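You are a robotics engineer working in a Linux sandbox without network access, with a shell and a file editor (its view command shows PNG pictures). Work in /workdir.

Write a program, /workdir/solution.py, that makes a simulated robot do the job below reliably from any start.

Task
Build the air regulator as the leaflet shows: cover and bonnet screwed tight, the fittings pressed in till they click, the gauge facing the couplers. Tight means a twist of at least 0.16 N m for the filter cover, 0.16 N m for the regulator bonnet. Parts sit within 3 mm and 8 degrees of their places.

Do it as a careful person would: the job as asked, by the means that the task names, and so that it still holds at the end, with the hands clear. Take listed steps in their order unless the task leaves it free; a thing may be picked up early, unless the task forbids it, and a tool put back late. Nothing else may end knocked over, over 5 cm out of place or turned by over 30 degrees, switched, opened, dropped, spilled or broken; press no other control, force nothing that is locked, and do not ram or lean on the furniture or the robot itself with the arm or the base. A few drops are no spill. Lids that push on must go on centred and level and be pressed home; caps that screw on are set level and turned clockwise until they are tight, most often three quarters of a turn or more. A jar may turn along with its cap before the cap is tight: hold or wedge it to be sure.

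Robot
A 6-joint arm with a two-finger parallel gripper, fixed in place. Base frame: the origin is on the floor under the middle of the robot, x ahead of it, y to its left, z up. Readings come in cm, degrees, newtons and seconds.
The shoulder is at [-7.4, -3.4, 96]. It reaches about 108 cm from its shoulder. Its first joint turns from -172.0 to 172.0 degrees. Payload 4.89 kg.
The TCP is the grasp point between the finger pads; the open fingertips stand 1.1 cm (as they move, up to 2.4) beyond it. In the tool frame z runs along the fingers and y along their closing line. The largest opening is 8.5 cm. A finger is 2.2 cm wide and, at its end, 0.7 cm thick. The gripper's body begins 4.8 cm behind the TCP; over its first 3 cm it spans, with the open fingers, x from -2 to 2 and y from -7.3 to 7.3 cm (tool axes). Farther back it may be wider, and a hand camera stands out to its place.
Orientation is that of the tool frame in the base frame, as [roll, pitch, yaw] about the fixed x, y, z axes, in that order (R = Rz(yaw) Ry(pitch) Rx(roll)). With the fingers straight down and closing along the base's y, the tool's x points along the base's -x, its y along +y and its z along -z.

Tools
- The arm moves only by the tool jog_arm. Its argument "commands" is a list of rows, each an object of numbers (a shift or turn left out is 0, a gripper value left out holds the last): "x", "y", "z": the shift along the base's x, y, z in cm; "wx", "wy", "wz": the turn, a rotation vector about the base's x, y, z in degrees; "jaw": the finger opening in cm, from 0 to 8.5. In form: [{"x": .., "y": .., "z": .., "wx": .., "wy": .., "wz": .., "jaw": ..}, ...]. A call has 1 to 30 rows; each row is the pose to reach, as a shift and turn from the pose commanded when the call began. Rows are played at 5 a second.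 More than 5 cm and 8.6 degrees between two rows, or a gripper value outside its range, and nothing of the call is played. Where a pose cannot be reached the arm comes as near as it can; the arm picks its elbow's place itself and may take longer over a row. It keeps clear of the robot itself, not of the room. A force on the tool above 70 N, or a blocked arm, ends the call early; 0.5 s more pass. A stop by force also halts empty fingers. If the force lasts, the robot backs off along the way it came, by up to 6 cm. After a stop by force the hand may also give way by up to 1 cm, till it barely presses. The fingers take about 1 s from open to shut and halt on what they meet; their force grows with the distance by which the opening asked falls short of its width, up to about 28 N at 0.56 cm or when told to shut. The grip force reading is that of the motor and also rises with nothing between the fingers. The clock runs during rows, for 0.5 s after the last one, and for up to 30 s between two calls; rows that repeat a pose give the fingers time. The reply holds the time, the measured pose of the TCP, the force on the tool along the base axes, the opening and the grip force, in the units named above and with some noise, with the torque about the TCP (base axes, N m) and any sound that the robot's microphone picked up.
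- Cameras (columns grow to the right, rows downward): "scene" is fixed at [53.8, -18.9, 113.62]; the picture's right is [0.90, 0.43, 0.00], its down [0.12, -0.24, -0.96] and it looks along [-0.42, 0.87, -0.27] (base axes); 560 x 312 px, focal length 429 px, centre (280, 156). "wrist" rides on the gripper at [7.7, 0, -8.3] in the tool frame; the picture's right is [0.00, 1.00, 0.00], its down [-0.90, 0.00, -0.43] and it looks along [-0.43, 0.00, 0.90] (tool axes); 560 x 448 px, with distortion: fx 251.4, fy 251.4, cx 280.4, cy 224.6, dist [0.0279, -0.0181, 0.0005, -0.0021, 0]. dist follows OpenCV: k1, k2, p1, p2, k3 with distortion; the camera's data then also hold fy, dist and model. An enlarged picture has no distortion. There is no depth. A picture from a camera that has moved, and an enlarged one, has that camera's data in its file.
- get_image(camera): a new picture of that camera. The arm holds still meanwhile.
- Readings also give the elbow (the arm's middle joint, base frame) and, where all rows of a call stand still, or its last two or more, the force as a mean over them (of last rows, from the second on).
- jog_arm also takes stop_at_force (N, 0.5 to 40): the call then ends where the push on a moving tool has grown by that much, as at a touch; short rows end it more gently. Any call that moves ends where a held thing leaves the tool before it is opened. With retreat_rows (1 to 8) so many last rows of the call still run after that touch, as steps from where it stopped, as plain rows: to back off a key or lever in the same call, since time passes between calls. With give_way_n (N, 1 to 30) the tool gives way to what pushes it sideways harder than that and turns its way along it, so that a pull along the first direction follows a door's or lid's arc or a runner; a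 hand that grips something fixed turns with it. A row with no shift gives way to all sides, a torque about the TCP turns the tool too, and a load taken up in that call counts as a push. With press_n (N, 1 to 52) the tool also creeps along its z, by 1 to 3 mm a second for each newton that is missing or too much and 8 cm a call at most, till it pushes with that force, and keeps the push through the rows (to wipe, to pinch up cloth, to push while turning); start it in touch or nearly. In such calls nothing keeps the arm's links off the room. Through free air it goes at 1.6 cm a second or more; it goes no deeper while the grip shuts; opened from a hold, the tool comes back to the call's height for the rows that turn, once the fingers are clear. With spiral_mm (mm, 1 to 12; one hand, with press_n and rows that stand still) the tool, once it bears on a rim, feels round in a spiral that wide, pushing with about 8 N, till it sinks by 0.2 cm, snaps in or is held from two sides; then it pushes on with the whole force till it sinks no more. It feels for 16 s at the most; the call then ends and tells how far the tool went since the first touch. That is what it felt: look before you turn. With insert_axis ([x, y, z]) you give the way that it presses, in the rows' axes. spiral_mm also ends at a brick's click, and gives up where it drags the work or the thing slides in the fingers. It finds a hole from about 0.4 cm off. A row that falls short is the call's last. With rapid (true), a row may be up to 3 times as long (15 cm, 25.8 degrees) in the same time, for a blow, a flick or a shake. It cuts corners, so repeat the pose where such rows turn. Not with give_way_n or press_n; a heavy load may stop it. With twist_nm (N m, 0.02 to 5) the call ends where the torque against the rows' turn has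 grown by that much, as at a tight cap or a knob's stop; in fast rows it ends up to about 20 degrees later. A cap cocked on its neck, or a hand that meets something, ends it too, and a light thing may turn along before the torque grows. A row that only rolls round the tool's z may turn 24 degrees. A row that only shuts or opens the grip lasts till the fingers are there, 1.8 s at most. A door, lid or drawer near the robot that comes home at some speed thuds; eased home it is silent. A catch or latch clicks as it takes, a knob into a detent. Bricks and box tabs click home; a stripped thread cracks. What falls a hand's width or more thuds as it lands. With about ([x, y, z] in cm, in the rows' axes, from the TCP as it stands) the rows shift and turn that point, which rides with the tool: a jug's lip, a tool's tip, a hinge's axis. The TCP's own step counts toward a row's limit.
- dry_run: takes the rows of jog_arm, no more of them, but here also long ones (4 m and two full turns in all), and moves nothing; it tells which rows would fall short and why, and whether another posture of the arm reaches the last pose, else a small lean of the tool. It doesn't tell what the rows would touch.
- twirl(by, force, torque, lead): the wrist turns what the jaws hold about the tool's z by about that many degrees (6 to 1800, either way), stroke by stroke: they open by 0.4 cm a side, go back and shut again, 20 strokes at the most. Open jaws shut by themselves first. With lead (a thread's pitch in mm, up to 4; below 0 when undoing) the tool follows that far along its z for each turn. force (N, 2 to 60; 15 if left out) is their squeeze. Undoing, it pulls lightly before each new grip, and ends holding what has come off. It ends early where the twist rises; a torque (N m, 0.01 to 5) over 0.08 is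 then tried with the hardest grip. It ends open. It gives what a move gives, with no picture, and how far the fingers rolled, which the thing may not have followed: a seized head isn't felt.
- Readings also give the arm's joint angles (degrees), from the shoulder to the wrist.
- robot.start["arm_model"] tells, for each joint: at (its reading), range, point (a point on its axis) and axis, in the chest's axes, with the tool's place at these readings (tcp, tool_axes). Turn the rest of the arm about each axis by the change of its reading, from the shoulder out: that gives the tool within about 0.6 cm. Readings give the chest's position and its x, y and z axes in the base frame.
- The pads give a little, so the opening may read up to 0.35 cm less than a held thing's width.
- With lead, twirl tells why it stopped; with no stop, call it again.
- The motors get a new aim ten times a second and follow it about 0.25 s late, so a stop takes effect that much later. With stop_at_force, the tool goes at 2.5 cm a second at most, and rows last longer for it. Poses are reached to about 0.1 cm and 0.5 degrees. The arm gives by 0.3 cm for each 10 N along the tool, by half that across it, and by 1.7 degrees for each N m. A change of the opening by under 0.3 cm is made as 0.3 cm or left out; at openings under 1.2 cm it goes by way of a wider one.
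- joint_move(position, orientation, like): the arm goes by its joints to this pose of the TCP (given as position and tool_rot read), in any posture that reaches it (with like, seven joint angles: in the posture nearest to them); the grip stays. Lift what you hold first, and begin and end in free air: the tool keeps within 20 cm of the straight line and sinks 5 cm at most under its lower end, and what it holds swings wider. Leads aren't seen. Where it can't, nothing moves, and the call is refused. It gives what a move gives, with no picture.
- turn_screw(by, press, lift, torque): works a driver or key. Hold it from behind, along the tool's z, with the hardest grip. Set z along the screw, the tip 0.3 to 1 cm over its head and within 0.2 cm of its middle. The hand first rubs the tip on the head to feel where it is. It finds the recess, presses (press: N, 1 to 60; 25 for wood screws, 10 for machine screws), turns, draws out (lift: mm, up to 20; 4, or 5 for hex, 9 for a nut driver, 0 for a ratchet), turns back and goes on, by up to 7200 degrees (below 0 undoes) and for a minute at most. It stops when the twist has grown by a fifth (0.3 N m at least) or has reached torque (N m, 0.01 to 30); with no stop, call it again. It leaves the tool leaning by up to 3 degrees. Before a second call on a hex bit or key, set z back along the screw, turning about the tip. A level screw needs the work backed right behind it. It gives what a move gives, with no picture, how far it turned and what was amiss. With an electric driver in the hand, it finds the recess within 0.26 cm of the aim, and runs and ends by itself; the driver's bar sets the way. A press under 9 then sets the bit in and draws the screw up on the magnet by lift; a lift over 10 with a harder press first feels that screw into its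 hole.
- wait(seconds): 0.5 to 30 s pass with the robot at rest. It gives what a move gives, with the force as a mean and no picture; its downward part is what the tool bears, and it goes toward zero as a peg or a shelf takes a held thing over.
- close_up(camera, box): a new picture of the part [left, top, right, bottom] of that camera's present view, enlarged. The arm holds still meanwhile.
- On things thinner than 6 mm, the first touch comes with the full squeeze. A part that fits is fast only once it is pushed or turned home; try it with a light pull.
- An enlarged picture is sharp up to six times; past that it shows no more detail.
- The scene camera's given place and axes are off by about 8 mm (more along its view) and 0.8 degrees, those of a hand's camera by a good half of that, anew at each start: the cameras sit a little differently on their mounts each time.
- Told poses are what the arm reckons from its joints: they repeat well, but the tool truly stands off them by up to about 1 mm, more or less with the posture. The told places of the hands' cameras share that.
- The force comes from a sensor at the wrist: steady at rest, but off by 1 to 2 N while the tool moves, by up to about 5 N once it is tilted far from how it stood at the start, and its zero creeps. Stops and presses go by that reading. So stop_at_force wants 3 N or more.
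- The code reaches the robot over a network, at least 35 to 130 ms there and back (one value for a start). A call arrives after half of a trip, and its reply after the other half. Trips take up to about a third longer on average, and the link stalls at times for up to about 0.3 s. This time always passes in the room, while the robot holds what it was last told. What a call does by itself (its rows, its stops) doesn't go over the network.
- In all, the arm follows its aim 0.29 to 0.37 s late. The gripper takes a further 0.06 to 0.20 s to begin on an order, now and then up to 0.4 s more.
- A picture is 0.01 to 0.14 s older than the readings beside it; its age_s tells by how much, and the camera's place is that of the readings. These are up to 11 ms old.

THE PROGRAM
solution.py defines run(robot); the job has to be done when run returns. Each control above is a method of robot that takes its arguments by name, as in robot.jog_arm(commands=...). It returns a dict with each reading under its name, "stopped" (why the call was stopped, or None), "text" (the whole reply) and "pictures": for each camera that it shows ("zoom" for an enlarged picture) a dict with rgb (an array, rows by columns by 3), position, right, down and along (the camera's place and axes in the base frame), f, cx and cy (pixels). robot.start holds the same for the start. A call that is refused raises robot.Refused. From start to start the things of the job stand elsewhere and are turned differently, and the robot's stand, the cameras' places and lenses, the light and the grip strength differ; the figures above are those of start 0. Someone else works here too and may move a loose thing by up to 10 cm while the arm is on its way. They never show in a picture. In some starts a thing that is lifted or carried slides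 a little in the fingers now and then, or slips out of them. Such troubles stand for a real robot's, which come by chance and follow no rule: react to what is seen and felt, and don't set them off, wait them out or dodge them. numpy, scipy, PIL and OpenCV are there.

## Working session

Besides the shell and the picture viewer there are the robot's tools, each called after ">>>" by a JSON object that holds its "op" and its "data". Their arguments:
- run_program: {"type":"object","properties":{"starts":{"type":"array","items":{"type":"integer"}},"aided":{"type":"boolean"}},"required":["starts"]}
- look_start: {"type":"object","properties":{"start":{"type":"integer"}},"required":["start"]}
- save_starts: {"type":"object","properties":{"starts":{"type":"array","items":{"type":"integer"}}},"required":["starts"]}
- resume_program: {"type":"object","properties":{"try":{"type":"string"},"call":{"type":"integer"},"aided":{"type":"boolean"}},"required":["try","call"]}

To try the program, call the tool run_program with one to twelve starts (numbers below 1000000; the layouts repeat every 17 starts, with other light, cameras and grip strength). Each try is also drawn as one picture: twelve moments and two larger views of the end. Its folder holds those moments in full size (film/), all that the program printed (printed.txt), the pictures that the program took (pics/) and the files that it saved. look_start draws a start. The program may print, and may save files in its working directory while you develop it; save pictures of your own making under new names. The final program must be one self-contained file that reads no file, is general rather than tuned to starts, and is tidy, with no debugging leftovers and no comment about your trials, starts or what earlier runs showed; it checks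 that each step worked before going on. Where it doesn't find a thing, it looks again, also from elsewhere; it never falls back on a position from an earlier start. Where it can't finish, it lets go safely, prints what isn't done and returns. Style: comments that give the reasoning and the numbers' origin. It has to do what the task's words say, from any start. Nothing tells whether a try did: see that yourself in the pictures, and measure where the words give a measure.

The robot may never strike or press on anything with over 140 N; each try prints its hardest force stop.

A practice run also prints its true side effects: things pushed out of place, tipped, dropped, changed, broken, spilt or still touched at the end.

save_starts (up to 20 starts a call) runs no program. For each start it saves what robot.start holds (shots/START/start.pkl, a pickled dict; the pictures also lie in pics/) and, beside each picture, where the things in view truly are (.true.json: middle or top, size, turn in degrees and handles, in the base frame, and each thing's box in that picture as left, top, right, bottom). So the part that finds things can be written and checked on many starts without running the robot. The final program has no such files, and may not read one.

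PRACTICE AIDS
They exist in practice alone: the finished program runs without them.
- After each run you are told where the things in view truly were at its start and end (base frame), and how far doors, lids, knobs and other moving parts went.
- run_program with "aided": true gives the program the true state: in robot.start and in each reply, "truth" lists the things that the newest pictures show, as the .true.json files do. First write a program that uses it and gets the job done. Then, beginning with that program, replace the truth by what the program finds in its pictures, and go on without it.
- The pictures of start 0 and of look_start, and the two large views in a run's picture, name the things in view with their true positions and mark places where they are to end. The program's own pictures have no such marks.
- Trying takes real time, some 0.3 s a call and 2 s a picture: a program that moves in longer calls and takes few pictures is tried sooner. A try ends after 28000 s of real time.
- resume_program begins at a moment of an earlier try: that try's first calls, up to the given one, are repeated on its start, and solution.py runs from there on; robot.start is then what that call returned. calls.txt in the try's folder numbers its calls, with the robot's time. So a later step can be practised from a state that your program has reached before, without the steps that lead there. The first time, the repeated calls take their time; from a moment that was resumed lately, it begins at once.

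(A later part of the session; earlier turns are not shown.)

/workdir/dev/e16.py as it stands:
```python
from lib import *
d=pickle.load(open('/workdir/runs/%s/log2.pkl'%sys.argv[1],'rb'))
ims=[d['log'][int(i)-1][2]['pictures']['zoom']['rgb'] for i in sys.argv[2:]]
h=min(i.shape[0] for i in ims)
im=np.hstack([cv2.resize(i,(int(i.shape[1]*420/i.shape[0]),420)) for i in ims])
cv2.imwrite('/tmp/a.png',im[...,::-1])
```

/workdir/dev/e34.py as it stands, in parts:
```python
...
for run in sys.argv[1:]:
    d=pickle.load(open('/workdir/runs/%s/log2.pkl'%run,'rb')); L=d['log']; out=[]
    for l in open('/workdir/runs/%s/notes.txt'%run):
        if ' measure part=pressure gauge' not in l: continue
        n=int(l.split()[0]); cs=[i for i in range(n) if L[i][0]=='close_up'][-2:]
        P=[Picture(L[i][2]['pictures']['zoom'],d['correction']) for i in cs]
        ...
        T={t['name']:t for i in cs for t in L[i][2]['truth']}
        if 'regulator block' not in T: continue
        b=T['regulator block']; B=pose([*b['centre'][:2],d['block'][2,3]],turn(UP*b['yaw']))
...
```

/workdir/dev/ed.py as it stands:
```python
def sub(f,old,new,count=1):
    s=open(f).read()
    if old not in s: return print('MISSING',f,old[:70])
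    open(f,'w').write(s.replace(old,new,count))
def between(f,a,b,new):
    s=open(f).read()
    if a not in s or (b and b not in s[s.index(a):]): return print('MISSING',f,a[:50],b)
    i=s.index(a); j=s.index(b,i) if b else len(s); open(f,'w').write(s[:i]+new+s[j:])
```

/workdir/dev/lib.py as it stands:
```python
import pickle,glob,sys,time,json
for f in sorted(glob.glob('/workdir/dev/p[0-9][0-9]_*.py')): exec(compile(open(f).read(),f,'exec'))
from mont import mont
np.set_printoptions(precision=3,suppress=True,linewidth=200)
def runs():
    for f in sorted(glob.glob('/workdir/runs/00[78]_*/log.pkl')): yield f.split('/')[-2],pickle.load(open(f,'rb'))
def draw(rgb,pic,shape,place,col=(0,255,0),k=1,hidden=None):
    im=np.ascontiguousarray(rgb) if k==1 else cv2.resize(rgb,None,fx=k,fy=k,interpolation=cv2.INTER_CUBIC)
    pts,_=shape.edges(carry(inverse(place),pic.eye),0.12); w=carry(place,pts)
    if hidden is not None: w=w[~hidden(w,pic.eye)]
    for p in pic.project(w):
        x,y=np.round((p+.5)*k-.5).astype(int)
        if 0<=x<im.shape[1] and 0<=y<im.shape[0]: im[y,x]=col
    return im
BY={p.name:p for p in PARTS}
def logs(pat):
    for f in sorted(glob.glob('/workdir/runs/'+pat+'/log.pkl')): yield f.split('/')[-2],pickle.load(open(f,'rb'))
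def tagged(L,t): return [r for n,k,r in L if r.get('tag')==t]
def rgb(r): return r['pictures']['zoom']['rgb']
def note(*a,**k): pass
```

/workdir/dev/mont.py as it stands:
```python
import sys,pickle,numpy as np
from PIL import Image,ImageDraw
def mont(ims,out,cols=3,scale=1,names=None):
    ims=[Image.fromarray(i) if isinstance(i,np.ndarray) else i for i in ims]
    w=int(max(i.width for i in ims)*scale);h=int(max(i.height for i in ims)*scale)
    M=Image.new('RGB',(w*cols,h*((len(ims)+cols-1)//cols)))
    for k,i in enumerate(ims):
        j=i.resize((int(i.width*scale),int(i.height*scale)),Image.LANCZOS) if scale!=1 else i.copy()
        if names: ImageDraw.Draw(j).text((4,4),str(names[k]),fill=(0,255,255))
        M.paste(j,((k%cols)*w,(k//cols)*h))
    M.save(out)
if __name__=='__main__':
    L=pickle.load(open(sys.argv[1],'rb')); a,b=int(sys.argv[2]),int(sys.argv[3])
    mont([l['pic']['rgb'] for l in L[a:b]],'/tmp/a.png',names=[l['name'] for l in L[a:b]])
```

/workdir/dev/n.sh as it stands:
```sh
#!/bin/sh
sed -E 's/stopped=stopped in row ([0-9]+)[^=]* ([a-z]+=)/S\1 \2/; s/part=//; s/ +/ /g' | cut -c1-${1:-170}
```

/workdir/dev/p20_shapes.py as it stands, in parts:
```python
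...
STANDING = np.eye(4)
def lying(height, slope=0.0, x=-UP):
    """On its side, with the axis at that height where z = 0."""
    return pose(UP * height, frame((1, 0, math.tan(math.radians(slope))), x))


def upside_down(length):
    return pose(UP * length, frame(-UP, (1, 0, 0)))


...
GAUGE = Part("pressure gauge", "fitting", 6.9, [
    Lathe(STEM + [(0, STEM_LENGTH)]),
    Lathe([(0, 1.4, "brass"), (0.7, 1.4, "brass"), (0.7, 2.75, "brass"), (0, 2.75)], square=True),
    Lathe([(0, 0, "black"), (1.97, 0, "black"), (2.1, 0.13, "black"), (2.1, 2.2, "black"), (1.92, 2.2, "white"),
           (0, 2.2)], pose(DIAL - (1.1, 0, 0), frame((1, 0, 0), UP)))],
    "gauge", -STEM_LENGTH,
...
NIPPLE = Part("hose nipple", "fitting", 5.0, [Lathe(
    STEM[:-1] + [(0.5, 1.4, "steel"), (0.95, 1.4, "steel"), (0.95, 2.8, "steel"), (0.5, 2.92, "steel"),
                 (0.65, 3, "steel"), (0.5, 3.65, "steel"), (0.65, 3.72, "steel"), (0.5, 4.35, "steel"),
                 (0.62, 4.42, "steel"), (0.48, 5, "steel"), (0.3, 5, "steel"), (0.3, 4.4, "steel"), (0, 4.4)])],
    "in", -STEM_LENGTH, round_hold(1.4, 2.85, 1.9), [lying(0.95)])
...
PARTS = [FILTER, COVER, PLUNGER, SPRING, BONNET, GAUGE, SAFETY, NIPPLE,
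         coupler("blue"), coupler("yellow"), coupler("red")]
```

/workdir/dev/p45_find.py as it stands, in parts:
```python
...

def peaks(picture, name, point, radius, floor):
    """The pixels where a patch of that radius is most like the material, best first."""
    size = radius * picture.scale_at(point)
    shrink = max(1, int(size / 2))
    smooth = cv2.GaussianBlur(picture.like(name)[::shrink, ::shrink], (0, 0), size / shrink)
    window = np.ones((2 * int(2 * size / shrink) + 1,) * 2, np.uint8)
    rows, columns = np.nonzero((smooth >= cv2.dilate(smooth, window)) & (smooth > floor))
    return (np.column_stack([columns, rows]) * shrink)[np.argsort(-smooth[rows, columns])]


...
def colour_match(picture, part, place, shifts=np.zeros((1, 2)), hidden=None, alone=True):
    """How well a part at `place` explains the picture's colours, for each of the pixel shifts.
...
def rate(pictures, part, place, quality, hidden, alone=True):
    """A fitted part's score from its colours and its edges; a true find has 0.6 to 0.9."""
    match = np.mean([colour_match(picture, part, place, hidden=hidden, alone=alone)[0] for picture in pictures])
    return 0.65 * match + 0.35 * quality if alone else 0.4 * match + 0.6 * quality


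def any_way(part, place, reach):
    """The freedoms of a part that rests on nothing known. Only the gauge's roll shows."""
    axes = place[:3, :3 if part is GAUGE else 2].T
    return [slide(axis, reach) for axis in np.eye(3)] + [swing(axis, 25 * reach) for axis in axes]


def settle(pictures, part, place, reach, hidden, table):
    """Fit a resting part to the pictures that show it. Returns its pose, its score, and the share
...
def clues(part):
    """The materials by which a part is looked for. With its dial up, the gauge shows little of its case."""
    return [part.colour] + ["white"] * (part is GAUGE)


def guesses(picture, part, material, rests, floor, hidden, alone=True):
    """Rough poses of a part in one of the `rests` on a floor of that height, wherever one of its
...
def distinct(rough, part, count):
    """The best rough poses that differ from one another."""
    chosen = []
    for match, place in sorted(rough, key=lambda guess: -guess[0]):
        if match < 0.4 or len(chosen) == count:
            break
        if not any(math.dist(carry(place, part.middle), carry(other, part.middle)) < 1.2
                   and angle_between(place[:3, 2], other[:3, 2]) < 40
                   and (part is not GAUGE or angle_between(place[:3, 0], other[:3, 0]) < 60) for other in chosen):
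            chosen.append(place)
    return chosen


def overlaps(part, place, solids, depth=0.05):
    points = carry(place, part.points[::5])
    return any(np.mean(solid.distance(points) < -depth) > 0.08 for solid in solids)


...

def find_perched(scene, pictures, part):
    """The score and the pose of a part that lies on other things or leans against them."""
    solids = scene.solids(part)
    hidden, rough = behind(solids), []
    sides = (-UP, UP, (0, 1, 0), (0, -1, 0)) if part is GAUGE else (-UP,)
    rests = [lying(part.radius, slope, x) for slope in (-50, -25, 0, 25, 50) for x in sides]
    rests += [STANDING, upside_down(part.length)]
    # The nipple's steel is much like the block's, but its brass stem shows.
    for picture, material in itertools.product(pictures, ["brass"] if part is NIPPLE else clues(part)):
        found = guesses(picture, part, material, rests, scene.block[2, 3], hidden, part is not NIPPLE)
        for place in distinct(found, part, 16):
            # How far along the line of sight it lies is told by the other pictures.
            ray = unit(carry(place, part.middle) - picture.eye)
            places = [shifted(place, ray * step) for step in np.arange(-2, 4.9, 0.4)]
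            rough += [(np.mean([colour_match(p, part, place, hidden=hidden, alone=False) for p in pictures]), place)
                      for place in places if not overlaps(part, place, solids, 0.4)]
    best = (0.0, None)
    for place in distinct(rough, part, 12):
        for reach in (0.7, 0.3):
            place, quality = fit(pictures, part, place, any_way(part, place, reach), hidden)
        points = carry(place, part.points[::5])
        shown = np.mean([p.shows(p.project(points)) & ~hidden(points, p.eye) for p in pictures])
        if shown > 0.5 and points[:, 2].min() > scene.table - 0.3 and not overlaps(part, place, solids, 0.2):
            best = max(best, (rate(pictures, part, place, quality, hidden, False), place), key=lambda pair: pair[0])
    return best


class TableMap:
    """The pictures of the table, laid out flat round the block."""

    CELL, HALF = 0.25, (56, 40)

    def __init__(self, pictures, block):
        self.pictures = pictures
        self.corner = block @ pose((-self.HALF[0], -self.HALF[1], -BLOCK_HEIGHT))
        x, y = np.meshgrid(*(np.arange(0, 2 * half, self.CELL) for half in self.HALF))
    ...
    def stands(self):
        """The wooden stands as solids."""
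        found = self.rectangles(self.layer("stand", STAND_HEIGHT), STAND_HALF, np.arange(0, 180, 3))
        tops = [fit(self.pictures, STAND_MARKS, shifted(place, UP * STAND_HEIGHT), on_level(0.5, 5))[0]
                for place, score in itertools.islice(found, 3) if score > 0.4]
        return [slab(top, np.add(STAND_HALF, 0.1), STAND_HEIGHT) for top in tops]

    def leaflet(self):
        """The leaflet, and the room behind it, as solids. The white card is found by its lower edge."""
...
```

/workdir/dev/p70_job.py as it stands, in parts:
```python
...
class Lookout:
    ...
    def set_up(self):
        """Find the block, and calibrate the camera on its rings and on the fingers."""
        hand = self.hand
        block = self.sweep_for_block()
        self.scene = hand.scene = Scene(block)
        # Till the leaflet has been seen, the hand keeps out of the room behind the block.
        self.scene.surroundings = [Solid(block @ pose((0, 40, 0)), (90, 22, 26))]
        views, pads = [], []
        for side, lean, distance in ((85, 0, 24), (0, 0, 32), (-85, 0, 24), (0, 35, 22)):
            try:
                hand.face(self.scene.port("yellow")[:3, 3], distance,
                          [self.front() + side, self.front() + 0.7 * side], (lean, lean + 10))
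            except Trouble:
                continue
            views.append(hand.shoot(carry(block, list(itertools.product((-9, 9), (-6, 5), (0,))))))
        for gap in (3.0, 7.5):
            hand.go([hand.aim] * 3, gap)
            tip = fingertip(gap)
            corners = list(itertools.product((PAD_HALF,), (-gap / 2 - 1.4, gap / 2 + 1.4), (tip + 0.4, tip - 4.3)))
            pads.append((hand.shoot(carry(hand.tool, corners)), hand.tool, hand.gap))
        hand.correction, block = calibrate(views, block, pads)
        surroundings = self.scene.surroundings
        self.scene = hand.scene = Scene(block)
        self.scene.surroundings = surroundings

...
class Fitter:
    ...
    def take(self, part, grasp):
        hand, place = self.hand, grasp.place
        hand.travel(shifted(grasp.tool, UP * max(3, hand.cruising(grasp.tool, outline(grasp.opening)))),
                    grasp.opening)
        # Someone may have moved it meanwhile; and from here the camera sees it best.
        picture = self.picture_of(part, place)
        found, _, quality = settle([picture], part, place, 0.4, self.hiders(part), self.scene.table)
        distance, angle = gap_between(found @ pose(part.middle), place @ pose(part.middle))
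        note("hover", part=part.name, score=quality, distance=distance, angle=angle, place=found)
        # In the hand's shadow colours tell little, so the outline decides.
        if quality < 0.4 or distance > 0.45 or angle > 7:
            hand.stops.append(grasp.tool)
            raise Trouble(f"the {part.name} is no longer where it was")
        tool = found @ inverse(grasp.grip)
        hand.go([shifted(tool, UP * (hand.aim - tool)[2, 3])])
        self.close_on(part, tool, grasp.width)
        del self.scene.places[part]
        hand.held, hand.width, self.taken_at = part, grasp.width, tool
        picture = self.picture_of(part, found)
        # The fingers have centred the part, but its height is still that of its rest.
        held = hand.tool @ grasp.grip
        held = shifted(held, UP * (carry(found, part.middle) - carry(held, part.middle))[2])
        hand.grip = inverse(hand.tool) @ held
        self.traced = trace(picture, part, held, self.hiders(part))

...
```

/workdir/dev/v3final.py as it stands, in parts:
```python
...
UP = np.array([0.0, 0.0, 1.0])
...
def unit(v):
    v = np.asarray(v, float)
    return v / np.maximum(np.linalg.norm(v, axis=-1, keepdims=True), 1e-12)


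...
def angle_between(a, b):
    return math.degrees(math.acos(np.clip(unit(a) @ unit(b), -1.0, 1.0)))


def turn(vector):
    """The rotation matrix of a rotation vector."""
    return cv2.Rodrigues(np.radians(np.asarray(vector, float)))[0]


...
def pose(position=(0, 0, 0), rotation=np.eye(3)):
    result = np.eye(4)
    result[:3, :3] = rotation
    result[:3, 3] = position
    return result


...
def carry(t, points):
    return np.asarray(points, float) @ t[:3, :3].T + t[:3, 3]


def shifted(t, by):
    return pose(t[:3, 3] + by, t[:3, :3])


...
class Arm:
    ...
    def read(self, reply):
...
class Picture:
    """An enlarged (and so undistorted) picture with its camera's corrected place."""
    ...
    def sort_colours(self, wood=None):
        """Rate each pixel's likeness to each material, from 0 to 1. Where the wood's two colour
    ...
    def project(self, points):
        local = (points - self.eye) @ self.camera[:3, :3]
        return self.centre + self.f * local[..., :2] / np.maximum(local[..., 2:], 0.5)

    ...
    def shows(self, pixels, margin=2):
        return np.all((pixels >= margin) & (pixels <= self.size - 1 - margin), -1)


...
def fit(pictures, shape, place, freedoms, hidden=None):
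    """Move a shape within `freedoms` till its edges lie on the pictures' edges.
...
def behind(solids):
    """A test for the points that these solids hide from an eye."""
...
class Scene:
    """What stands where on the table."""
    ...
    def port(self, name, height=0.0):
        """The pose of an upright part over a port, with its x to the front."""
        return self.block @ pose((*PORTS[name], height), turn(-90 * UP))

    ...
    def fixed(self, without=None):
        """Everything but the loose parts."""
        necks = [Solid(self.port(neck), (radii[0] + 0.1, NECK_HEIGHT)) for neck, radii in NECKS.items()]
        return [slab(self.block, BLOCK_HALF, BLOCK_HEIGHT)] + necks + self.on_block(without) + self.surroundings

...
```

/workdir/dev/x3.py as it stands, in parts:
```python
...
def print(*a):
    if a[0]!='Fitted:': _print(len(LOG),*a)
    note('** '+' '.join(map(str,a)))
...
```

```bash
cd /workdir/dev; grep -H " hover part=filter el" ../runs/0[23]*/notes.txt | awk '{split($6,a,"="); if(a[2]<0.5) print}' | grep -v 039_start1 | cut -c1-230 | awk '{k=$1; if(c[k]++<2) print}' | awk -F: '{if(c[$1]++<2) print}'; cat st.py; python e16.py 039_start85 229 231 241 243; cp /tmp/a.png /tmp/a1.png; python e16.py 039_start3 210 212 243 245; python -c "
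import cv2,numpy as np
a=cv2.imread('/tmp/a1.png');b=cv2.imread('/tmp/a.png');w=min(a.shape[1],b.shape[1]);cv2.imwrite('/tmp/a.png',np.vstack([a[:,:w],b[:,:w]]))"
```

```text
../runs/020_start26/notes.txt: 32    65 hover part=filter element score=0.62 distance=0.05 angle=0.00 place=@[17.77, 80.17, 74.0] z[0.0, 0.0, 1.0] TRUE [17.7, 80.2, 76.0] yaw -97.0 tilt 0 err [0.07, -0.03, 0.0]
../runs/020_start27/notes.txt: 32    62 hover part=filter element score=0.77 distance=0.01 angle=0.00 place=@[34.68, 63.71, 74.01] z[0.0, 0.0, 1.0] TRUE [34.6, 63.8, 76.0] yaw 121.0 tilt 0 err [0.08, -0.09, 0.01]
../runs/020_start28/notes.txt: 32    64 hover part=filter element score=0.51 distance=0.04 angle=0.00 place=@[3.53, 77.14, 74.0] z[0.0, 0.0, 1.0] TRUE [3.5, 77.1, 76.0] yaw 85.0 tilt 0 err [0.03, 0.04, 0.0]
../runs/020_start29/notes.txt: 32    63 hover part=filter element score=0.81 distance=0.06 angle=0.00 place=@[36.02, 72.93, 74.09] z[0.0, 0.0, 1.0] TRUE [36.0, 72.9, 76.0] yaw -107.0 tilt 0 err [0.02, 0.03, 0.09]
../runs/022_start30/notes.txt: 32    66 hover part=filter element score=0.70 distance=0.05 angle=0.00 place=@[40.1, 71.73, 73.99] z[0.0, 0.0, 1.0] TRUE [40.1, 71.8, 76.0] yaw -152.0 tilt 0 err [0.0, -0.07, -0.01]
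../runs/022_start31/notes.txt: 32    66 hover part=filter element score=0.81 distance=0.04 angle=0.00 place=@[41.12, 79.98, 74.09] z[0.0, 0.0, 1.0] TRUE [41.1, 80.0, 76.0] yaw 118.0 tilt 0 err [0.02, -0.02, 0.09]
../runs/024_start30/notes.txt: 32    67 hover part=filter element score=0.70 distance=0.02 angle=0.00 place=@[40.1, 71.69, 74.03] z[0.0, 0.0, 1.0] TRUE [40.1, 71.8, 76.0] yaw -152.0 tilt 0 err [-0.0, -0.11, 0.03]
../runs/024_start32/notes.txt: 32    65 hover part=filter element score=0.85 distance=0.13 angle=0.00 place=@[47.8, 83.23, 74.05] z[0.0, 0.0, 1.0] TRUE [48.0, 83.1, 76.0] yaw -54.0 tilt 0 err [-0.2, 0.13, 0.05]
../runs/024_start33/notes.txt: 32    67 hover part=filter element score=0.62 distance=0.02 angle=0.00 place=@[45.69, 69.03, 74.03] z[0.0, 0.0, 1.0] TRUE [45.7, 69.0, 76.0] yaw 144.0 tilt 0 err [-0.01, 0.03, 0.03]
../runs/024_start34/notes.txt: 32    72 hover part=filter element score=0.72 distance=0.03 angle=0.00 place=@[35.19, 72.14, 74.02] z[0.0, 0.0, 1.0] TRUE [35.2, 72.1, 76.0] yaw 110.0 tilt 0 err [-0.01, 0.04, 0.02]
../runs/024_start35/notes.txt: 34    68 hover part=filter element score=0.82 distance=0.01 angle=0.00 place=@[44.75, 53.46, 73.94] z[0.0, 0.0, 1.0] TRUE [44.8, 53.5, 76.0] yaw 35.0 tilt 0 err [-0.05, -0.04, -0.06]
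../runs/024_start36/notes.txt: 34    77 hover part=filter element score=0.70 distance=0.04 angle=0.00 place=@[64.92, 12.05, 73.97] z[0.0, 0.0, 1.0] TRUE [64.9, 12.1, 76.0] yaw -52.0 tilt 0 err [0.02, -0.05, -0.03]
../runs/024_start37/notes.txt: 32    67 hover part=filter element score=0.82 distance=0.06 angle=0.00 place=@[28.0, 97.11, 73.95] z[0.0, 0.0, 1.0] TRUE [28.1, 97.2, 76.0] yaw -69.0 tilt 0 err [-0.1, -0.09, -0.05]
../runs/024_start38/notes.txt: 32    66 hover part=filter element score=0.63 distance=0.05 angle=0.00 place=@[13.1, 95.13, 73.99] z[0.0, 0.0, 1.0] TRUE [13.2, 95.1, 76.0] yaw 8.0 tilt 0 err [-0.1, 0.03, -0.01]
../runs/025_start32/notes.txt: 32    65 hover part=filter element score=0.48 distance=0.10 angle=0.00 place=@[47.82, 83.27, 74.06] z[0.0, 0.0, 1.0] TRUE [48.0, 83.1, 76.0] yaw -54.0 tilt 0 err [-0.18, 0.17, 0.06]
../runs/025_start32/notes.txt: 38    76 hover part=filter element score=0.44 distance=0.09 angle=0.00 place=@[47.82, 83.26, 74.06] z[0.0, 0.0, 1.0] TRUE [48.0, 83.1, 76.0] yaw -54.0 tilt 0 err [-0.18, 0.16, 0.06]
../runs/025_start33/notes.txt: 32    66 hover part=filter element score=0.75 distance=0.07 angle=0.00 place=@[45.67, 69.1, 74.04] z[0.0, 0.0, 1.0] TRUE [45.7, 69.0, 76.0] yaw 144.0 tilt 0 err [-0.03, 0.1, 0.04]
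../runs/025_start35/notes.txt: 34    66 hover part=filter element score=0.82 distance=0.02 angle=0.00 place=@[44.75, 53.46, 73.92] z[0.0, 0.0, 1.0] TRUE [44.8, 53.5, 76.0] yaw 35.0 tilt 0 err [-0.05, -0.04, -0.08]
../runs/025_start36/notes.txt: 34    76 hover part=filter element score=0.69 distance=0.03 angle=0.00 place=@[64.92, 12.07, 73.96] z[0.0, 0.0, 1.0] TRUE [64.9, 12.1, 76.0] yaw -52.0 tilt 0 err [0.02, -0.03, -0.04]
../runs/025_start37/notes.txt: 32    64 hover part=filter element score=0.82 distance=0.06 angle=0.00 place=@[28.0, 97.1, 73.95] z[0.0, 0.0, 1.0] TRUE [28.1, 97.2, 76.0] yaw -69.0 tilt 0 err [-0.1, -0.1, -0.05]
../runs/025_start39/notes.txt: 32    67 hover part=filter element score=0.76 distance=0.03 angle=0.00 place=@[37.85, 42.72, 74.02] z[0.0, 0.0, 1.0] TRUE [37.8, 42.7, 76.0] yaw 30.0 tilt 0 err [0.05, 0.02, 0.02]
../runs/025_start40/notes.txt: 32    71 hover part=filter element score=0.67 distance=0.01 angle=0.00 place=@[35.64, 72.8, 74.01] z[0.0, 0.0, 1.0] TRUE [35.5, 72.8, 76.0] yaw -152.0 tilt 0 err [0.14, 0.0, 0.01]
../runs/025_start41/notes.txt: 34    71 hover part=filter element score=0.79 distance=0.09 angle=0.00 place=@[75.78, 27.84, 74.0] z[0.0, 0.0, 1.0] TRUE [75.8, 27.8, 76.0] yaw -136.0 tilt 0 err [-0.02, 0.04, -0.0]
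../runs/026_start32/notes.txt: 32    67 hover part=filter element score=0.85 distance=0.11 angle=0.00 place=@[47.8, 83.22, 74.05] z[0.0, 0.0, 1.0] TRUE [48.0, 83.1, 76.0] yaw -54.0 tilt 0 err [-0.2, 0.12, 0.05]
../runs/026_start42/notes.txt: 32    76 hover part=filter element score=0.69 distance=0.03 angle=0.00 place=@[20.76, 75.7, 73.97] z[0.0, 0.0, 1.0] TRUE [20.7, 75.7, 76.0] yaw -17.0 tilt 0 err [0.06, -0.0, -0.03]
../runs/026_start42/notes.txt: 47   111 hover part=filter element score=0.73 distance=0.02 angle=0.00 place=@[23.43, 68.92, 73.97] z[0.0, 0.0, 1.0] TRUE [23.4, 68.9, 76.0] yaw -29.0 tilt 0 err [0.03, 0.02, -0.03]
../runs/026_start43/notes.txt: 32    68 hover part=filter element score=0.68 distance=0.03 angle=0.00 place=@[17.57, 80.23, 73.98] z[0.0, 0.0, 1.0] TRUE [17.7, 80.2, 76.0] yaw -97.0 tilt 0 err [-0.13, 0.03, -0.02]
../runs/026_start44/notes.txt: 32    70 hover part=filter element score=0.88 distance=0.04 angle=0.00 place=@[34.64, 63.91, 74.03] z[0.0, 0.0, 1.0] TRUE [34.6, 63.8, 76.0] yaw 121.0 tilt 0 err [0.04, 0.11, 0.03]
../runs/026_start45/notes.txt: 32    70 hover part=filter element score=-0.00 distance=0.09 angle=0.00 place=@[3.42, 77.04, 74.08] z[0.0, 0.0, 1.0] TRUE [0.9, 72.6, 76.0] yaw 83.0 tilt 0 err [2.52, 4.44, 0.08]
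../runs/026_start45/notes.txt: 42    90 hover part=filter element score=0.77 distance=0.01 angle=0.00 place=@[0.81, 72.58, 74.08] z[0.0, 0.0, 1.0] TRUE [0.9, 72.6, 76.0] yaw 83.0 tilt 0 err [-0.09, -0.02, 0.08]
../runs/026_start46/notes.txt: 32    69 hover part=filter element score=0.70 distance=0.02 angle=0.00 place=@[36.02, 72.95, 74.04] z[0.0, 0.0, 1.0] TRUE [36.0, 72.9, 76.0] yaw -107.0 tilt 0 err [0.02, 0.05, 0.04]
../runs/026_start47/notes.txt: 32    71 hover part=filter element score=0.82 distance=0.08 angle=0.00 place=@[40.04, 71.68, 74.0] z[0.0, 0.0, 1.0] TRUE [40.1, 71.8, 76.0] yaw -152.0 tilt 0 err [-0.06, -0.12, -0.0]
../runs/026_start48/notes.txt: 32    69 hover part=filter element score=0.68 distance=0.06 angle=0.00 place=@[41.13, 79.98, 74.06] z[0.0, 0.0, 1.0] TRUE [41.1, 80.0, 76.0] yaw 118.0 tilt 0 err [0.03, -0.02, 0.06]
../runs/027_start32/notes.txt: 32    65 hover part=filter element score=0.42 distance=0.11 angle=0.00 place=@[47.84, 83.3, 74.06] z[0.0, 0.0, 1.0] TRUE [48.0, 83.1, 76.0] yaw -54.0 tilt 0 err [-0.16, 0.2, 0.06]
../runs/027_start32/notes.txt: 51    97 hover part=filter element score=-0.00 distance=0.00 angle=0.00 place=@[47.87, 83.18, 74.06] z[0.0, 0.0, 1.0] TRUE [46.5, 89.4, 76.0] yaw -54.0 tilt 0 err [1.37, -6.22, 0.06]
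../runs/027_start42/notes.txt: 32    73 hover part=filter element score=0.69 distance=0.02 angle=0.00 place=@[20.73, 75.66, 74.01] z[0.0, 0.0, 1.0] TRUE [20.7, 75.7, 76.0] yaw -17.0 tilt 0 err [0.03, -0.04, 0.01]
../runs/027_start42/notes.txt: 51   111 hover part=filter element score=0.84 distance=0.03 angle=0.00 place=@[20.73, 75.68, 73.99] z[-0.0, -0.01, 1.0] TRUE [20.7, 75.7, 76.0] yaw -17.0 tilt 0 err [0.02, -0.03, -0.01]
../runs/028_start42/notes.txt: 32    66 hover part=filter element score=0.69 distance=0.03 angle=0.00 place=@[20.74, 75.68, 74.0] z[0.0, 0.0, 1.0] TRUE [20.7, 75.7, 76.0] yaw -17.0 tilt 0 err [0.04, -0.02, -0.0]
../runs/028_start42/notes.txt: 51   102 hover part=filter element score=0.84 distance=0.03 angle=0.00 place=@[20.76, 75.76, 73.99] z[-0.0, -0.01, 1.0] TRUE [20.7, 75.7, 76.0] yaw -17.0 tilt 0 err [0.05, 0.05, -0.01]
../runs/028_start44/notes.txt: 32    65 hover part=filter element score=0.88 distance=0.05 angle=0.00 place=@[34.62, 63.87, 74.03] z[0.0, 0.0, 1.0] TRUE [34.6, 63.8, 76.0] yaw 121.0 tilt 0 err [0.02, 0.07, 0.03]
../runs/028_start44/notes.txt: 50    99 hover part=filter element score=0.87 distance=0.03 angle=0.00 place=@[34.65, 63.86, 74.03] z[0.0, 0.0, 1.0] TRUE [34.6, 63.8, 76.0] yaw 121.0 tilt 0 err [0.05, 0.06, 0.03]
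../runs/031_start51/notes.txt: 32    58 hover part=filter element score=0.70 distance=0.06 angle=0.00 place=@[35.27, 72.1, 73.96] z[0.0, 0.0, 1.0] TRUE [35.2, 72.1, 76.0] yaw 110.0 tilt 0 err [0.07, 0.0, -0.04]
../runs/031_start54/notes.txt: 32    56 hover part=filter element score=0.84 distance=0.06 angle=0.00 place=@[28.13, 97.12, 74.02] z[0.0, 0.0, 1.0] TRUE [28.1, 97.2, 76.0] yaw -69.0 tilt 0 err [0.03, -0.08, 0.02]
../runs/031_start55/notes.txt: 32    56 hover part=filter element score=0.32 distance=0.08 angle=0.00 place=@[13.17, 95.26, 74.06] z[0.0, 0.0, 1.0] TRUE [13.2, 95.1, 76.0] yaw 8.0 tilt 0 err [-0.03, 0.16, 0.06]
../runs/031_start55/notes.txt: 38    64 hover part=filter element score=0.34 distance=0.09 angle=0.00 place=@[13.17, 95.25, 74.06] z[0.0, 0.0, 1.0] TRUE [13.2, 95.1, 76.0] yaw 8.0 tilt 0 err [-0.03, 0.15, 0.06]
../runs/032_start51/notes.txt: 32    62 hover part=filter element score=0.76 distance=0.04 angle=0.00 place=@[35.25, 72.12, 73.96] z[0.0, 0.0, 1.0] TRUE [35.2, 72.1, 76.0] yaw 110.0 tilt 0 err [0.05, 0.02, -0.04]
../runs/032_start55/notes.txt: 32    56 hover part=filter element score=0.79 distance=0.05 angle=0.00 place=@[13.14, 95.26, 74.08] z[0.0, 0.0, 1.0] TRUE [13.2, 95.1, 76.0] yaw 8.0 tilt 0 err [-0.06, 0.16, 0.08]
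../runs/033_start50/notes.txt: 32    60 hover part=filter element score=0.78 distance=0.04 angle=0.00 place=@[45.66, 69.04, 74.0] z[0.0, 0.0, 1.0] TRUE [45.7, 69.0, 76.0] yaw 144.0 tilt 0 err [-0.04, 0.04, 0.0]
../runs/033_start53/notes.txt: 34    67 hover part=filter element score=0.68 distance=0.10 angle=0.00 place=@[64.99, 12.22, 74.07] z[0.0, 0.0, 1.0] TRUE [64.9, 12.1, 76.0] yaw -52.0 tilt 0 err [0.09, 0.12, 0.07]
../runs/033_start55/notes.txt: 32    58 hover part=filter element score=0.78 distance=0.08 angle=0.00 place=@[13.16, 95.24, 74.05] z[0.0, 0.0, 1.0] TRUE [13.2, 95.1, 76.0] yaw 8.0 tilt 0 err [-0.04, 0.14, 0.05]
../runs/033_start55/notes.txt: 55   102 hover part=filter element score=0.80 distance=0.04 angle=0.00 place=@[25.77, 71.9, 77.94] z[0.0, -0.0, 1.0] TRUE [25.8, 71.8, 79.8] yaw -8.0 tilt 0 err [-0.02, 0.1, 0.14]
../runs/033_start57/notes.txt: 32    61 hover part=filter element score=0.83 distance=0.08 angle=0.00 place=@[35.58, 72.78, 74.02] z[0.0, 0.0, 1.0] TRUE [35.5, 72.8, 76.0] yaw -152.0 tilt 0 err [0.08, -0.02, 0.02]
../runs/036_start62/notes.txt: 32    65 hover part=filter element score=0.78 distance=0.01 angle=0.00 place=@[3.58, 77.18, 74.06] z[0.0, 0.0, 1.0] TRUE [3.5, 77.1, 76.0] yaw 85.0 tilt 0 err [0.08, 0.08, 0.06]
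../runs/039_start2/notes.txt: 34    74 hover part=filter element score=0.83 distance=0.03 angle=0.00 place=@[64.92, 12.24, 74.02] z[0.0, 0.0, 1.0] TRUE [64.9, 12.1, 76.0] yaw -52.0 tilt 0 err [0.02, 0.14, 0.02]
../runs/039_start3/notes.txt: 32    62 hover part=filter element score=0.76 distance=0.07 angle=0.00 place=@[27.97, 97.18, 74.05] z[0.0, 0.0, 1.0] TRUE [28.1, 97.2, 76.0] yaw -69.0 tilt 0 err [-0.13, -0.02, 0.05]
../runs/039_start4/notes.txt: 30    62 hover part=filter element score=0.74 distance=0.06 angle=0.00 place=@[13.12, 95.13, 74.04] z[0.0, 0.0, 1.0] TRUE [13.2, 95.1, 76.0] yaw 8.0 tilt 0 err [-0.08, 0.03, 0.04]
../runs/039_start5/notes.txt: 32    62 hover part=filter element score=0.78 distance=0.06 angle=0.00 place=@[37.83, 42.67, 73.91] z[0.0, 0.0, 1.0] TRUE [37.8, 42.7, 76.0] yaw 30.0 tilt 0 err [0.03, -0.03, -0.09]
../runs/039_start85/notes.txt: 32    69 hover part=filter element score=0.79 distance=0.03 angle=0.00 place=@[35.17, 72.14, 74.06] z[0.0, 0.0, 1.0] TRUE [35.2, 72.1, 76.0] yaw 110.0 tilt 0 err [-0.03, 0.04, 0.06]
from lib import *
def note(*a,**k): pass
class R:
    Refused=Exception
    def __init__(s,start): s.start=start
def build(D,S):
    hand=Hand(R(D['start'])); sc=hand.scene=Scene(S['block']); sc.table=S['table']
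    sc.surroundings=[Solid(inverse(b),h) for b,h in S['surroundings']]
    sc.places={BY[n]:t for n,t in S['places'].items()}; sc.fitted={BY[n] for n in S['fitted']}
    hand.aim=hand.tool=S['aim']; hand.gap=S['gap']; hand.jaw=S['jaw']; hand.stops=list(S['stops'])
    return hand,BY[S['part']]
```

View /tmp/a.png

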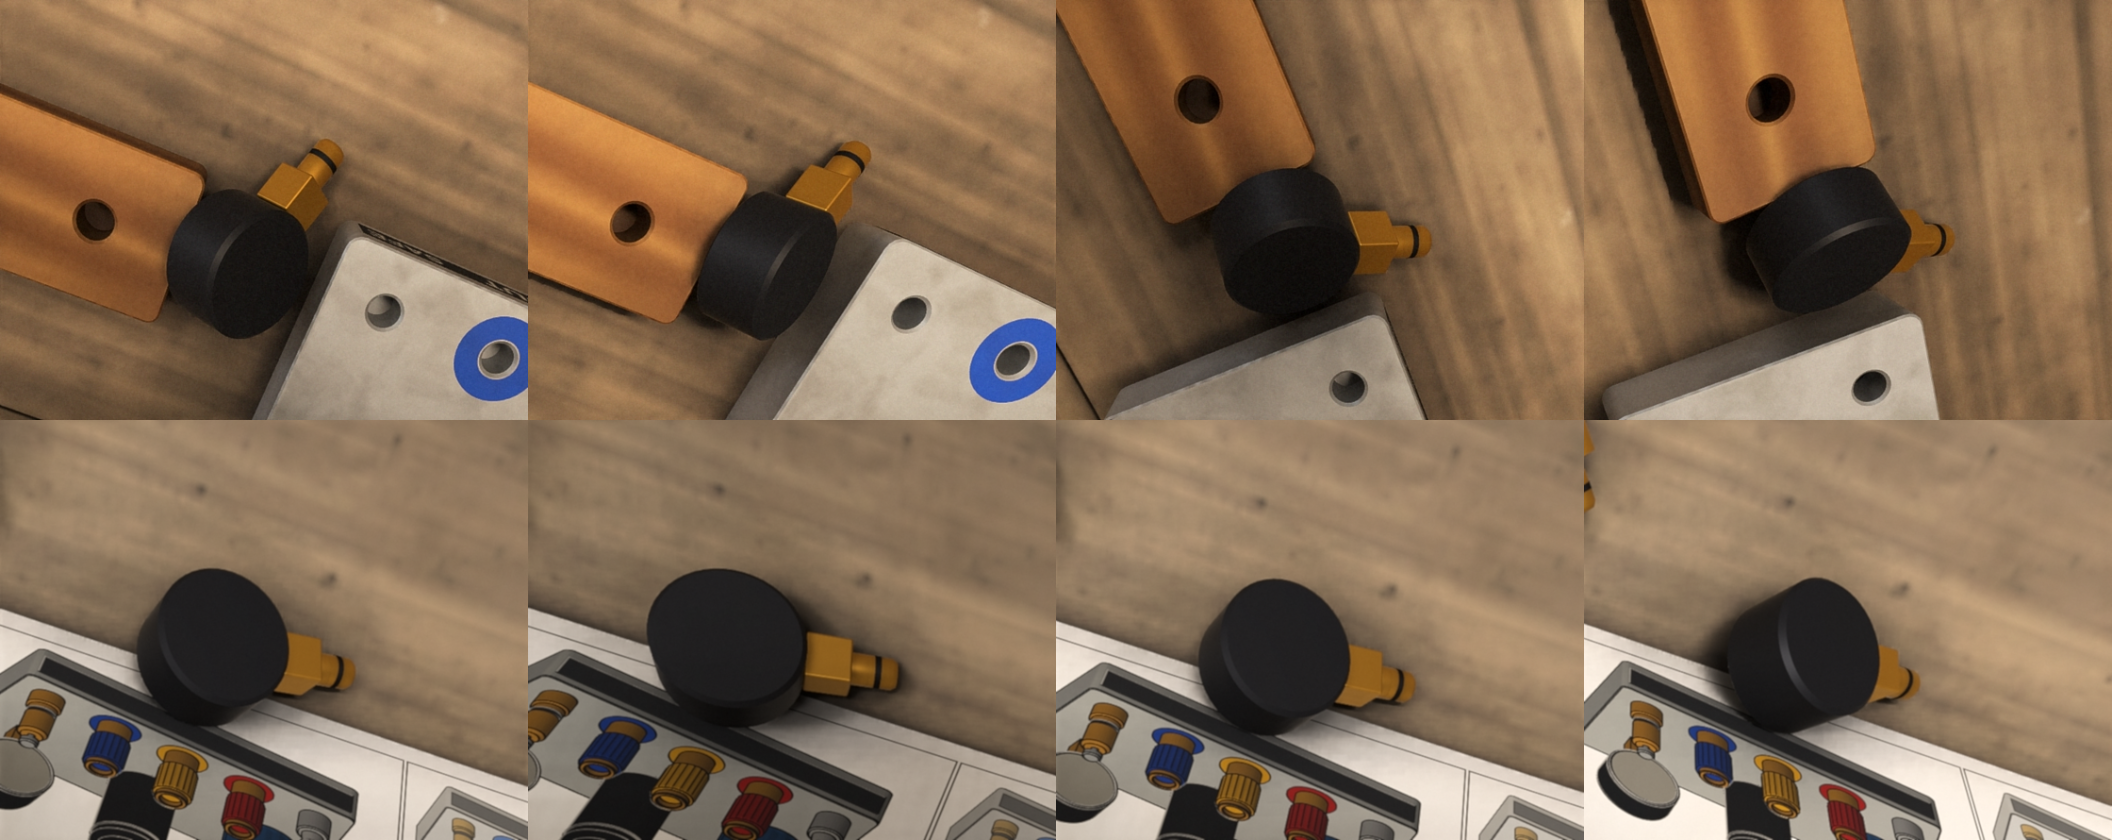

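```bash
cd /workdir/dev; cat lib.py; cat > off.py <<'EOF'
exec(open('st.py').read())
import functools
@functools.lru_cache(2)
def load(run):
    d=pickle.load(open('/workdir/runs/%s/log2.pkl'%run,'rb')); L=d['log']
    def pic(c):
        p=Picture(L[c-1][2]['pictures']['zoom'],d['correction']); p.sort_colours(d['wood']); return p
    cs=[i+1 for i in range(len(L)) if L[i][0]=='close_up']
    def truth(c):
        T={}
        for i in range(c):
            for t in L[i][2].get('truth') or []: T[t['name']]=t
        return T
    def block(c):
        b=truth(c)['regulator block']; return pose([*b['centre'][:2],d['block'][2,3]],turn(UP*b['yaw']))
    first=int(open('/workdir/runs/%s/notes.txt'%run).readline().split()[0])
    sv=[c for c in cs if c<first-3][-6:]
    tm=TableMap([pic(c) for c in sv],block(sv[-1]))
    return pic,cs,truth,block,tm.stands()+tm.leaflet()
def case(run,call,name):
    pic,cs,truth,block,sur=load(run); part=BY[name]
    S=Scene(block(call)); S.surroundings=list(sur)
    for p in PARTS[:PARTS.index(part)]: S.places[p]=S.port(p.port,p.seat); S.fitted.add(p)
    return S,[pic(c) for c in cs if c<=call][-2:],part,truth(call)[name]
def show(part,place,t): return 'err %s z %s x %s'%(np.round(carry(place,part.middle)-t['centre'],2),np.round(place[:3,2],2),np.round(place[:3,0],2))
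EOF
cat > e36.py <<'EOF'
exec(open('off.py').read())
for run,call in (('039_start85',231),('039_start85',243),('039_start3',212),('039_start4',220)):
    S,P,part,t=case(run,call,'pressure gauge'); hidden=behind(S.fixed()); print(run,call,t['yaw'],t['tilt'])
    rough=[g for p in P for m in clues(part) for g in guesses(p,part,m,part.rests,S.table,hidden)]
    for k,rest in enumerate(part.rests):
        mine=[g for g in rough if np.allclose(g[1][2,:3],rest[2,:3],atol=.01)]
        if not mine: print(k,'none'); continue
        m,pl=max(mine,key=lambda g:g[0]); q=settle(P,part,pl,.5,hidden,S.table); print(k,'match %.2f score %.2f q %.2f'%(m,q[1],q[2]),show(part,q[0],t))
    print([[k for k,r in enumerate(part.rests) if np.allclose(pl[2,:3],r[2,:3],atol=.01)][0] for pl in distinct(rough,part,10)])
EOF
python e36.py
```

```text
import pickle,glob,sys,time,json
for f in sorted(glob.glob('/workdir/dev/p[0-9][0-9]_*.py')): exec(compile(open(f).read(),f,'exec'))
from mont import mont
np.set_printoptions(precision=3,suppress=True,linewidth=200)
def runs():
    for f in sorted(glob.glob('/workdir/runs/00[78]_*/log.pkl')): yield f.split('/')[-2],pickle.load(open(f,'rb'))
def draw(rgb,pic,shape,place,col=(0,255,0),k=1,hidden=None):
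    im=np.ascontiguousarray(rgb) if k==1 else cv2.resize(rgb,None,fx=k,fy=k,interpolation=cv2.INTER_CUBIC)
    pts,_=shape.edges(carry(inverse(place),pic.eye),0.12); w=carry(place,pts)
    if hidden is not None: w=w[~hidden(w,pic.eye)]
    for p in pic.project(w):
        x,y=np.round((p+.5)*k-.5).astype(int)
        if 0<=x<im.shape[1] and 0<=y<im.shape[0]: im[y,x]=col
    return im
BY={p.name:p for p in PARTS}
def logs(pat):
    for f in sorted(glob.glob('/workdir/runs/'+pat+'/log.pkl')): yield f.split('/')[-2],pickle.load(open(f,'rb'))
def tagged(L,t): return [r for n,k,r in L if r.get('tag')==t]
def rgb(r): return r['pictures']['zoom']['rgb']
def note(*a,**k): pass
039_start85 231 100.0 69
0 match 0.75 score 0.59 q 0.29 err [-0.16  0.33 -0.54] z [0.85 0.53 0.  ] x [ 0.  0. -1.]
1 match 0.31 score 0.12 q 0.19 err [-1.24  1.75 -0.54] z [0.21 0.98 0.  ] x [0. 0. 1.]
2 match 0.73 score 0.53 q 0.29 err [-0.06  0.   -0.02] z [0.85 0.39 0.35] x [-0.42  0.91  0.  ]
3 match 0.75 score 0.56 q 0.27 err [ 0.03 -0.16 -0.02] z [0.88 0.33 0.35] x [ 0.35 -0.94  0.  ]
[0, 3, 2, 0, 0, 3, 0, 2, 2, 0]
039_start85 243 96.0 70
0 match 0.73 score 0.50 q 0.28 err [ 0.06 -0.1  -0.44] z [0.95 0.31 0.  ] x [ 0.  0. -1.]
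1 match 0.19 score 0.17 q 0.26 err [-0.01 -0.05 -0.44] z [0.94 0.35 0.  ] x [0. 0. 1.]
2 match 0.67 score 0.49 q 0.29 err [-0.02  0.08  0.08] z [0.88 0.32 0.35] x [-0.35  0.94  0.  ]
3 match 0.69 score 0.50 q 0.29 err [ 0.01 -0.06  0.08] z [0.89 0.28 0.35] x [ 0.29 -0.96  0.  ]
[0, 0, 3, 0, 2, 3, 3, 2, 2, 0]
039_start3 212 64.0 69
0 match 0.74 score 0.56 q 0.20 err [-0.35 -0.1  -0.45] z [ 0.82 -0.57  0.  ] x [ 0.  0. -1.]
1 match 0.25 score 0.12 q 0.25 err [ 8.18 -2.13 -0.45] z [-1.    0.05  0.  ] x [0. 0. 1.]
2 match 0.75 score 0.52 q 0.28 err [-0.14 -0.07  0.07] z [ 0.69 -0.63  0.35] x [0.68 0.74 0.  ]
3 match 0.76 score 0.52 q 0.25 err [-0.14 -0.07  0.07] z [ 0.69 -0.63  0.35] x [-0.67 -0.74  0.  ]
[3, 2, 0, 0, 0, 0, 0, 0, 0, 3]
039_start4 220 -17.0 72
0 match 0.88 score 0.61 q 0.23 err [ 0.06 -0.13 -0.46] z [-0.4  -0.92  0.  ] x [ 0.  0. -1.]
1 match 0.38 score 0.31 q 0.23 err [ 0.05 -0.14 -0.46] z [-0.41 -0.91  0.  ] x [0. 0. 1.]
2 match 0.75 score 0.47 q 0.27 err [0.11 0.   0.06] z [-0.39 -0.85  0.35] x [ 0.91 -0.41  0.  ]
3 match 0.82 score 0.58 q 0.27 err [ 0.12 -0.02  0.06] z [-0.38 -0.86  0.35] x [-0.91  0.4   0.  ]
[0, 3, 2, 0, 0, 0, 0, 0, 0, 2]
```

```bash
cd /workdir/dev; cat > /tmp/e.py <<'EOF'
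from ed import *
between('p45_find.py','def find_perched','class TableMap','''def find_perched(scene, pictures, part):
    """The score and the pose of a part that lies on other things, leans against them, or sticks
    askew in its port."""
    solids = scene.solids(part)
    hidden, rough = behind(solids), []
    sides = [turn((roll, 0, 0)) @ UP for roll in range(0, 360, 45 if part is GAUGE else 360)]
    rests = [lying(part.radius, slope, x) for slope in (-50, -25, 0, 25, 50) for x in sides]
    rests += [STANDING, upside_down(part.length)]
    # The nipple's steel is much like the block's, but its brass stem shows.
    for picture, material in itertools.product(pictures, ["brass"] if part is NIPPLE else clues(part)):
        found = guesses(picture, part, material, rests, scene.block[2, 3], hidden, part is not NIPPLE)
        for place in distinct(found, part, 16):
            # How far along the line of sight it lies is told by the other pictures.
            ray = unit(carry(place, part.middle) - picture.eye)
            places = [shifted(place, ray * step) for step in np.arange(-2, 4.9, 0.4)]
            rough += [(np.mean([colour_match(p, part, place, hidden=hidden, alone=False) for p in pictures]), place)
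                      for place in places if not overlaps(part, place, solids, 0.4)]
    in_port = [scene.port(part.port, part.seat + height) for height in (0.4, 1.2)]
    best = (0.0, None)
    for start in in_port + distinct(rough, part, 12):
        place, _ = fit(pictures, part, start, any_way(part, start, 0.7), hidden)
        place, quality = fit(pictures, part, place, any_way(part, place, 0.3), hidden)
        points = carry(place, part.points[::5])
        shown = np.mean([p.shows(p.project(points)) & ~hidden(points, p.eye) for p in pictures])
        free = points[:, 2].min() > scene.table - 0.3 and not overlaps(part, place, solids, 0.2)
        if quality > LEAST_OUTLINE and shown > 0.5 and (free or any(start is other for other in in_port)):
            best = max(best, (rate(pictures, part, place, quality, hidden, False), place), key=lambda pair: pair[0])
    return best


''')
sub('p45_find.py','''def peaks(''','''LEAST_OUTLINE = 0.4  # the share of an outline that has to be found; stray edges give up to a third


def peaks(''')
sub('p45_find.py','''angle_between(place[:3, 0], other[:3, 0]) < 60)''','''angle_between(place[:3, 0], other[:3, 0]) < 40)''')
sub('p70_job.py','if quality < 0.4 or distance','if quality < LEAST_OUTLINE or distance')
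EOF
PYTHONPATH=. python /tmp/e.py
cat > e37.py <<'EOF'
exec(open('off.py').read())
G='pressure gauge'
C=[('039_start85',231,G),('039_start85',243,G),('039_start85',191,G),('039_start3',212,G),('039_start3',208,G),('039_start4',220,G),('039_start4',204,G),('039_start2',292,G),('039_start1',48,'filter element'),('039_start1',72,'filter element'),('039_start1',140,'filter element')]
for run,call,name in C[int(sys.argv[1])::2]:
    S,P,part,t=case(run,call,name); t0=time.time()
    s,pl=find_perched(S,P,part); print(run,call,'%.2f'%s,pl is not None and show(part,pl,t),t['yaw'],t['tilt'],'%.0fs'%(time.time()-t0),flush=True)
EOF
python e37.py 0 > /tmp/o0 & python e37.py 1 > /tmp/o1; wait; cat /tmp/o0 /tmp/o1
```

```text
039_start85 231 0.69 err [-0.08  0.06 -0.16] z [0.85 0.41 0.32] x [ 0.49 -0.41 -0.77] 100.0 69 20s
039_start85 191 0.78 err [-0.01  0.03 -0.02] z [-0.98 -0.19  0.01] x [-0.01  0.   -1.  ] -79.0 90 30s
039_start3 208 0.71 err [-0.09 -0.31  0.31] z [ 0.64 -0.63  0.44] x [ 0.69  0.22 -0.69] 64.0 69 33s
039_start4 204 0.00 False -17.0 72 34s
039_start1 48 0.80 err [-0.01  0.06 -0.01] z [-0.18 -0.09  0.98] x [-0.98  0.01 -0.18] 12.0 10 8s
039_start1 140 0.68 err [-0.01  0.06 -0.03] z [-0.16 -0.08  0.98] x [-0.99  0.02 -0.15] 12.0 10 6s
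039_start85 243 0.00 False 96.0 70 22s
039_start3 212 0.80 err [-0.06  0.01  0.02] z [ 0.72 -0.61  0.35] x [ 0.59  0.27 -0.76] 64.0 69 18s
039_start4 220 0.73 err [-0.03  0.03 -0.16] z [-0.43 -0.85  0.3 ] x [ 0.3  -0.45 -0.84] -17.0 72 15s
039_start2 292 0.74 err [0.69 0.64 0.28] z [-0.47 -0.41  0.78] x [ 0.66 -0.75 -0.  ] 41.0 0 34s
039_start1 72 0.00 False 12.0 10 9s
```

```bash
cd /workdir/dev; awk '$1>=296 && $1<=345' ../runs/039_start2/notes.txt | ./n.sh 200 | head -30; python e16.py 039_start2 292 296 298 313
```

```text
296 866 confirm pressure gauge score=0.77 q=0.69 place=@[60.38, 3.28, 77.49] z[-0.38, -0.34, 0.86] TRUE [58.5, 1.6, 80.2] yaw 41.0 tilt 0 err [0.57, 0.52, 0.26]
296 866 plan pressure gauge picks=586 score=3.34 lean=10 bite=2.31 place=@[60.38, 3.28, 77.49] z[-0.38, -0.34, 0.86]
298 873 hover pressure gauge score=0.49 distance=0.02 angle=0.07 place=@[60.39, 3.3, 77.49] z[-0.38, -0.34, 0.86] TRUE [58.5, 1.6, 80.2] yaw 41.0 tilt 0 err [0.57, 0.54, 0.26]
301 878 closed gap=2.20 width=2.20 force=[-0.1, 0.0, 1.1]
304 881 block q=0.64 found=True shift=[0.05, 0.05, 0.0] turn=0.09
305 881 grip pressure gauge q=0.90 n=82 TRUE [57.7, 2.3, 84.6] yaw 61.0 tilt 31
305 881 slid tip=[0.18, 0.01, -0.04] angle=2.28
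307 886 lowered pressure gauge S17 height=-0.56 force=[1.4, -0.2, 1.5]
308 888 firmer stopped= height=-0.58 force=[0.4, 0.8, 10.7]
309 890 firmer stopped= height=-0.68 force=[1.1, 3.8, 16.0]
310 891 firmer stopped= height=-0.83 force=[2.4, 5.8, 18.3]
317 902 block q=0.71 found=True shift=[-0.03, -0.07, 0.0] turn=0.17
317 902 measure pressure gauge q=0.32 score=0.54 off=[0.04, -0.33, -1.91] tilt=0.48 yaw=146.07 TRUE [57.8, 2.5, 78.4] yaw 60.0 tilt 69
321 908 block q=0.81 found=True shift=[0.02, 0.01, 0.0] turn=0.11
321 908 measure pressure gauge q=0.38 score=0.54 off=[-0.42, -0.18, -1.76] tilt=0.49 yaw=150.56 TRUE [57.8, 2.5, 78.4] yaw 60.0 tilt 69
325 915 block q=0.71 found=True shift=[-0.02, 0.01, 0.0] turn=0.15
325 915 measure pressure gauge q=0.19 score=0.40 off=[0.2, -0.15, -1.94] tilt=5.36 yaw=-177.82 TRUE [57.8, 2.5, 78.4] yaw 60.0 tilt 69
325 915 ** Trouble: the pressure gauge is not in its port 
333 927 block q=0.62 found=True shift=[0.01, 0.01, 0.0] turn=0.02
333 927 measure pressure gauge q=0.37 score=0.47 off=[0.09, -0.18, -1.77] tilt=2.52 yaw=-30.80 TRUE [57.8, 2.5, 78.4] yaw 60.0 tilt 69
333 927 measure pressure gauge q=0.17 score=0.34 off=[0.3, 0.35, -0.48] tilt=7.36 yaw=49.03 TRUE [57.8, 2.5, 78.4] yaw 60.0 tilt 69
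333 927 measure pressure gauge q=0.20 score=0.34 off=[-0.05, 0.4, -0.59] tilt=3.52 yaw=59.51 TRUE [57.8, 2.5, 78.4] yaw 60.0 tilt 69
333 927 measure pressure gauge q=0.16 score=0.35 off=[0.12, 0.12, -1.35] tilt=0.82 yaw=103.11 TRUE [57.8, 2.5, 78.4] yaw 60.0 tilt 69
333 927 measure pressure gauge q=0.53 score=0.68 off=[-0.14, -0.53, -2.35] tilt=6.97 yaw=151.14 TRUE [57.8, 2.5, 78.4] yaw 60.0 tilt 69
333 927 measure pressure gauge q=0.53 score=0.69 off=[-0.2, -0.51, -2.44] tilt=6.80 yaw=150.77 TRUE [57.8, 2.5, 78.4] yaw 60.0 tilt 69
333 927 measure pressure gauge q=0.35 score=0.55 off=[0.08, -0.49, -1.92] tilt=9.81 yaw=153.45 TRUE [57.8, 2.5, 78.4] yaw 60.0 tilt 69
333 927 measure pressure gauge q=0.17 score=0.37 off=[0.23, 0.17, -0.96] tilt=2.16 yaw=-132.36 TRUE [57.8, 2.5, 78.4] yaw 60.0 tilt 69
333 927 measure pressure gauge q=0.18 score=0.33 off=[-0.18, 0.47, -1.06] tilt=4.31 yaw=-120.98 TRUE [57.8, 2.5, 78.4] yaw 60.0 tilt 69
333 927 measure pressure gauge q=0.13 score=0.32 off=[0.02, 0.17, -1.36] tilt=1.36 yaw=-73.56 TRUE [57.8, 2.5, 78.4] yaw 60.0 tilt 69
333 927 measure pressure gauge q=0.19 score=0.34 off=[-0.18, -0.18, -1.59] tilt=3.30 yaw=-46.10 TRUE [57.8, 2.5, 78.4] yaw 60.0 tilt 69Traceback (most recent call last):
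  File "/workdir/dev/e16.py", line 3, in <module>
    ims=[d['log'][int(i)-1][2]['pictures']['zoom']['rgb'] for i in sys.argv[2:]]
         ~~~~~~~~~~~~~~~~~~~~~~~~~~~~~~~~~^^^^^^^^
KeyError: 'zoom'
```

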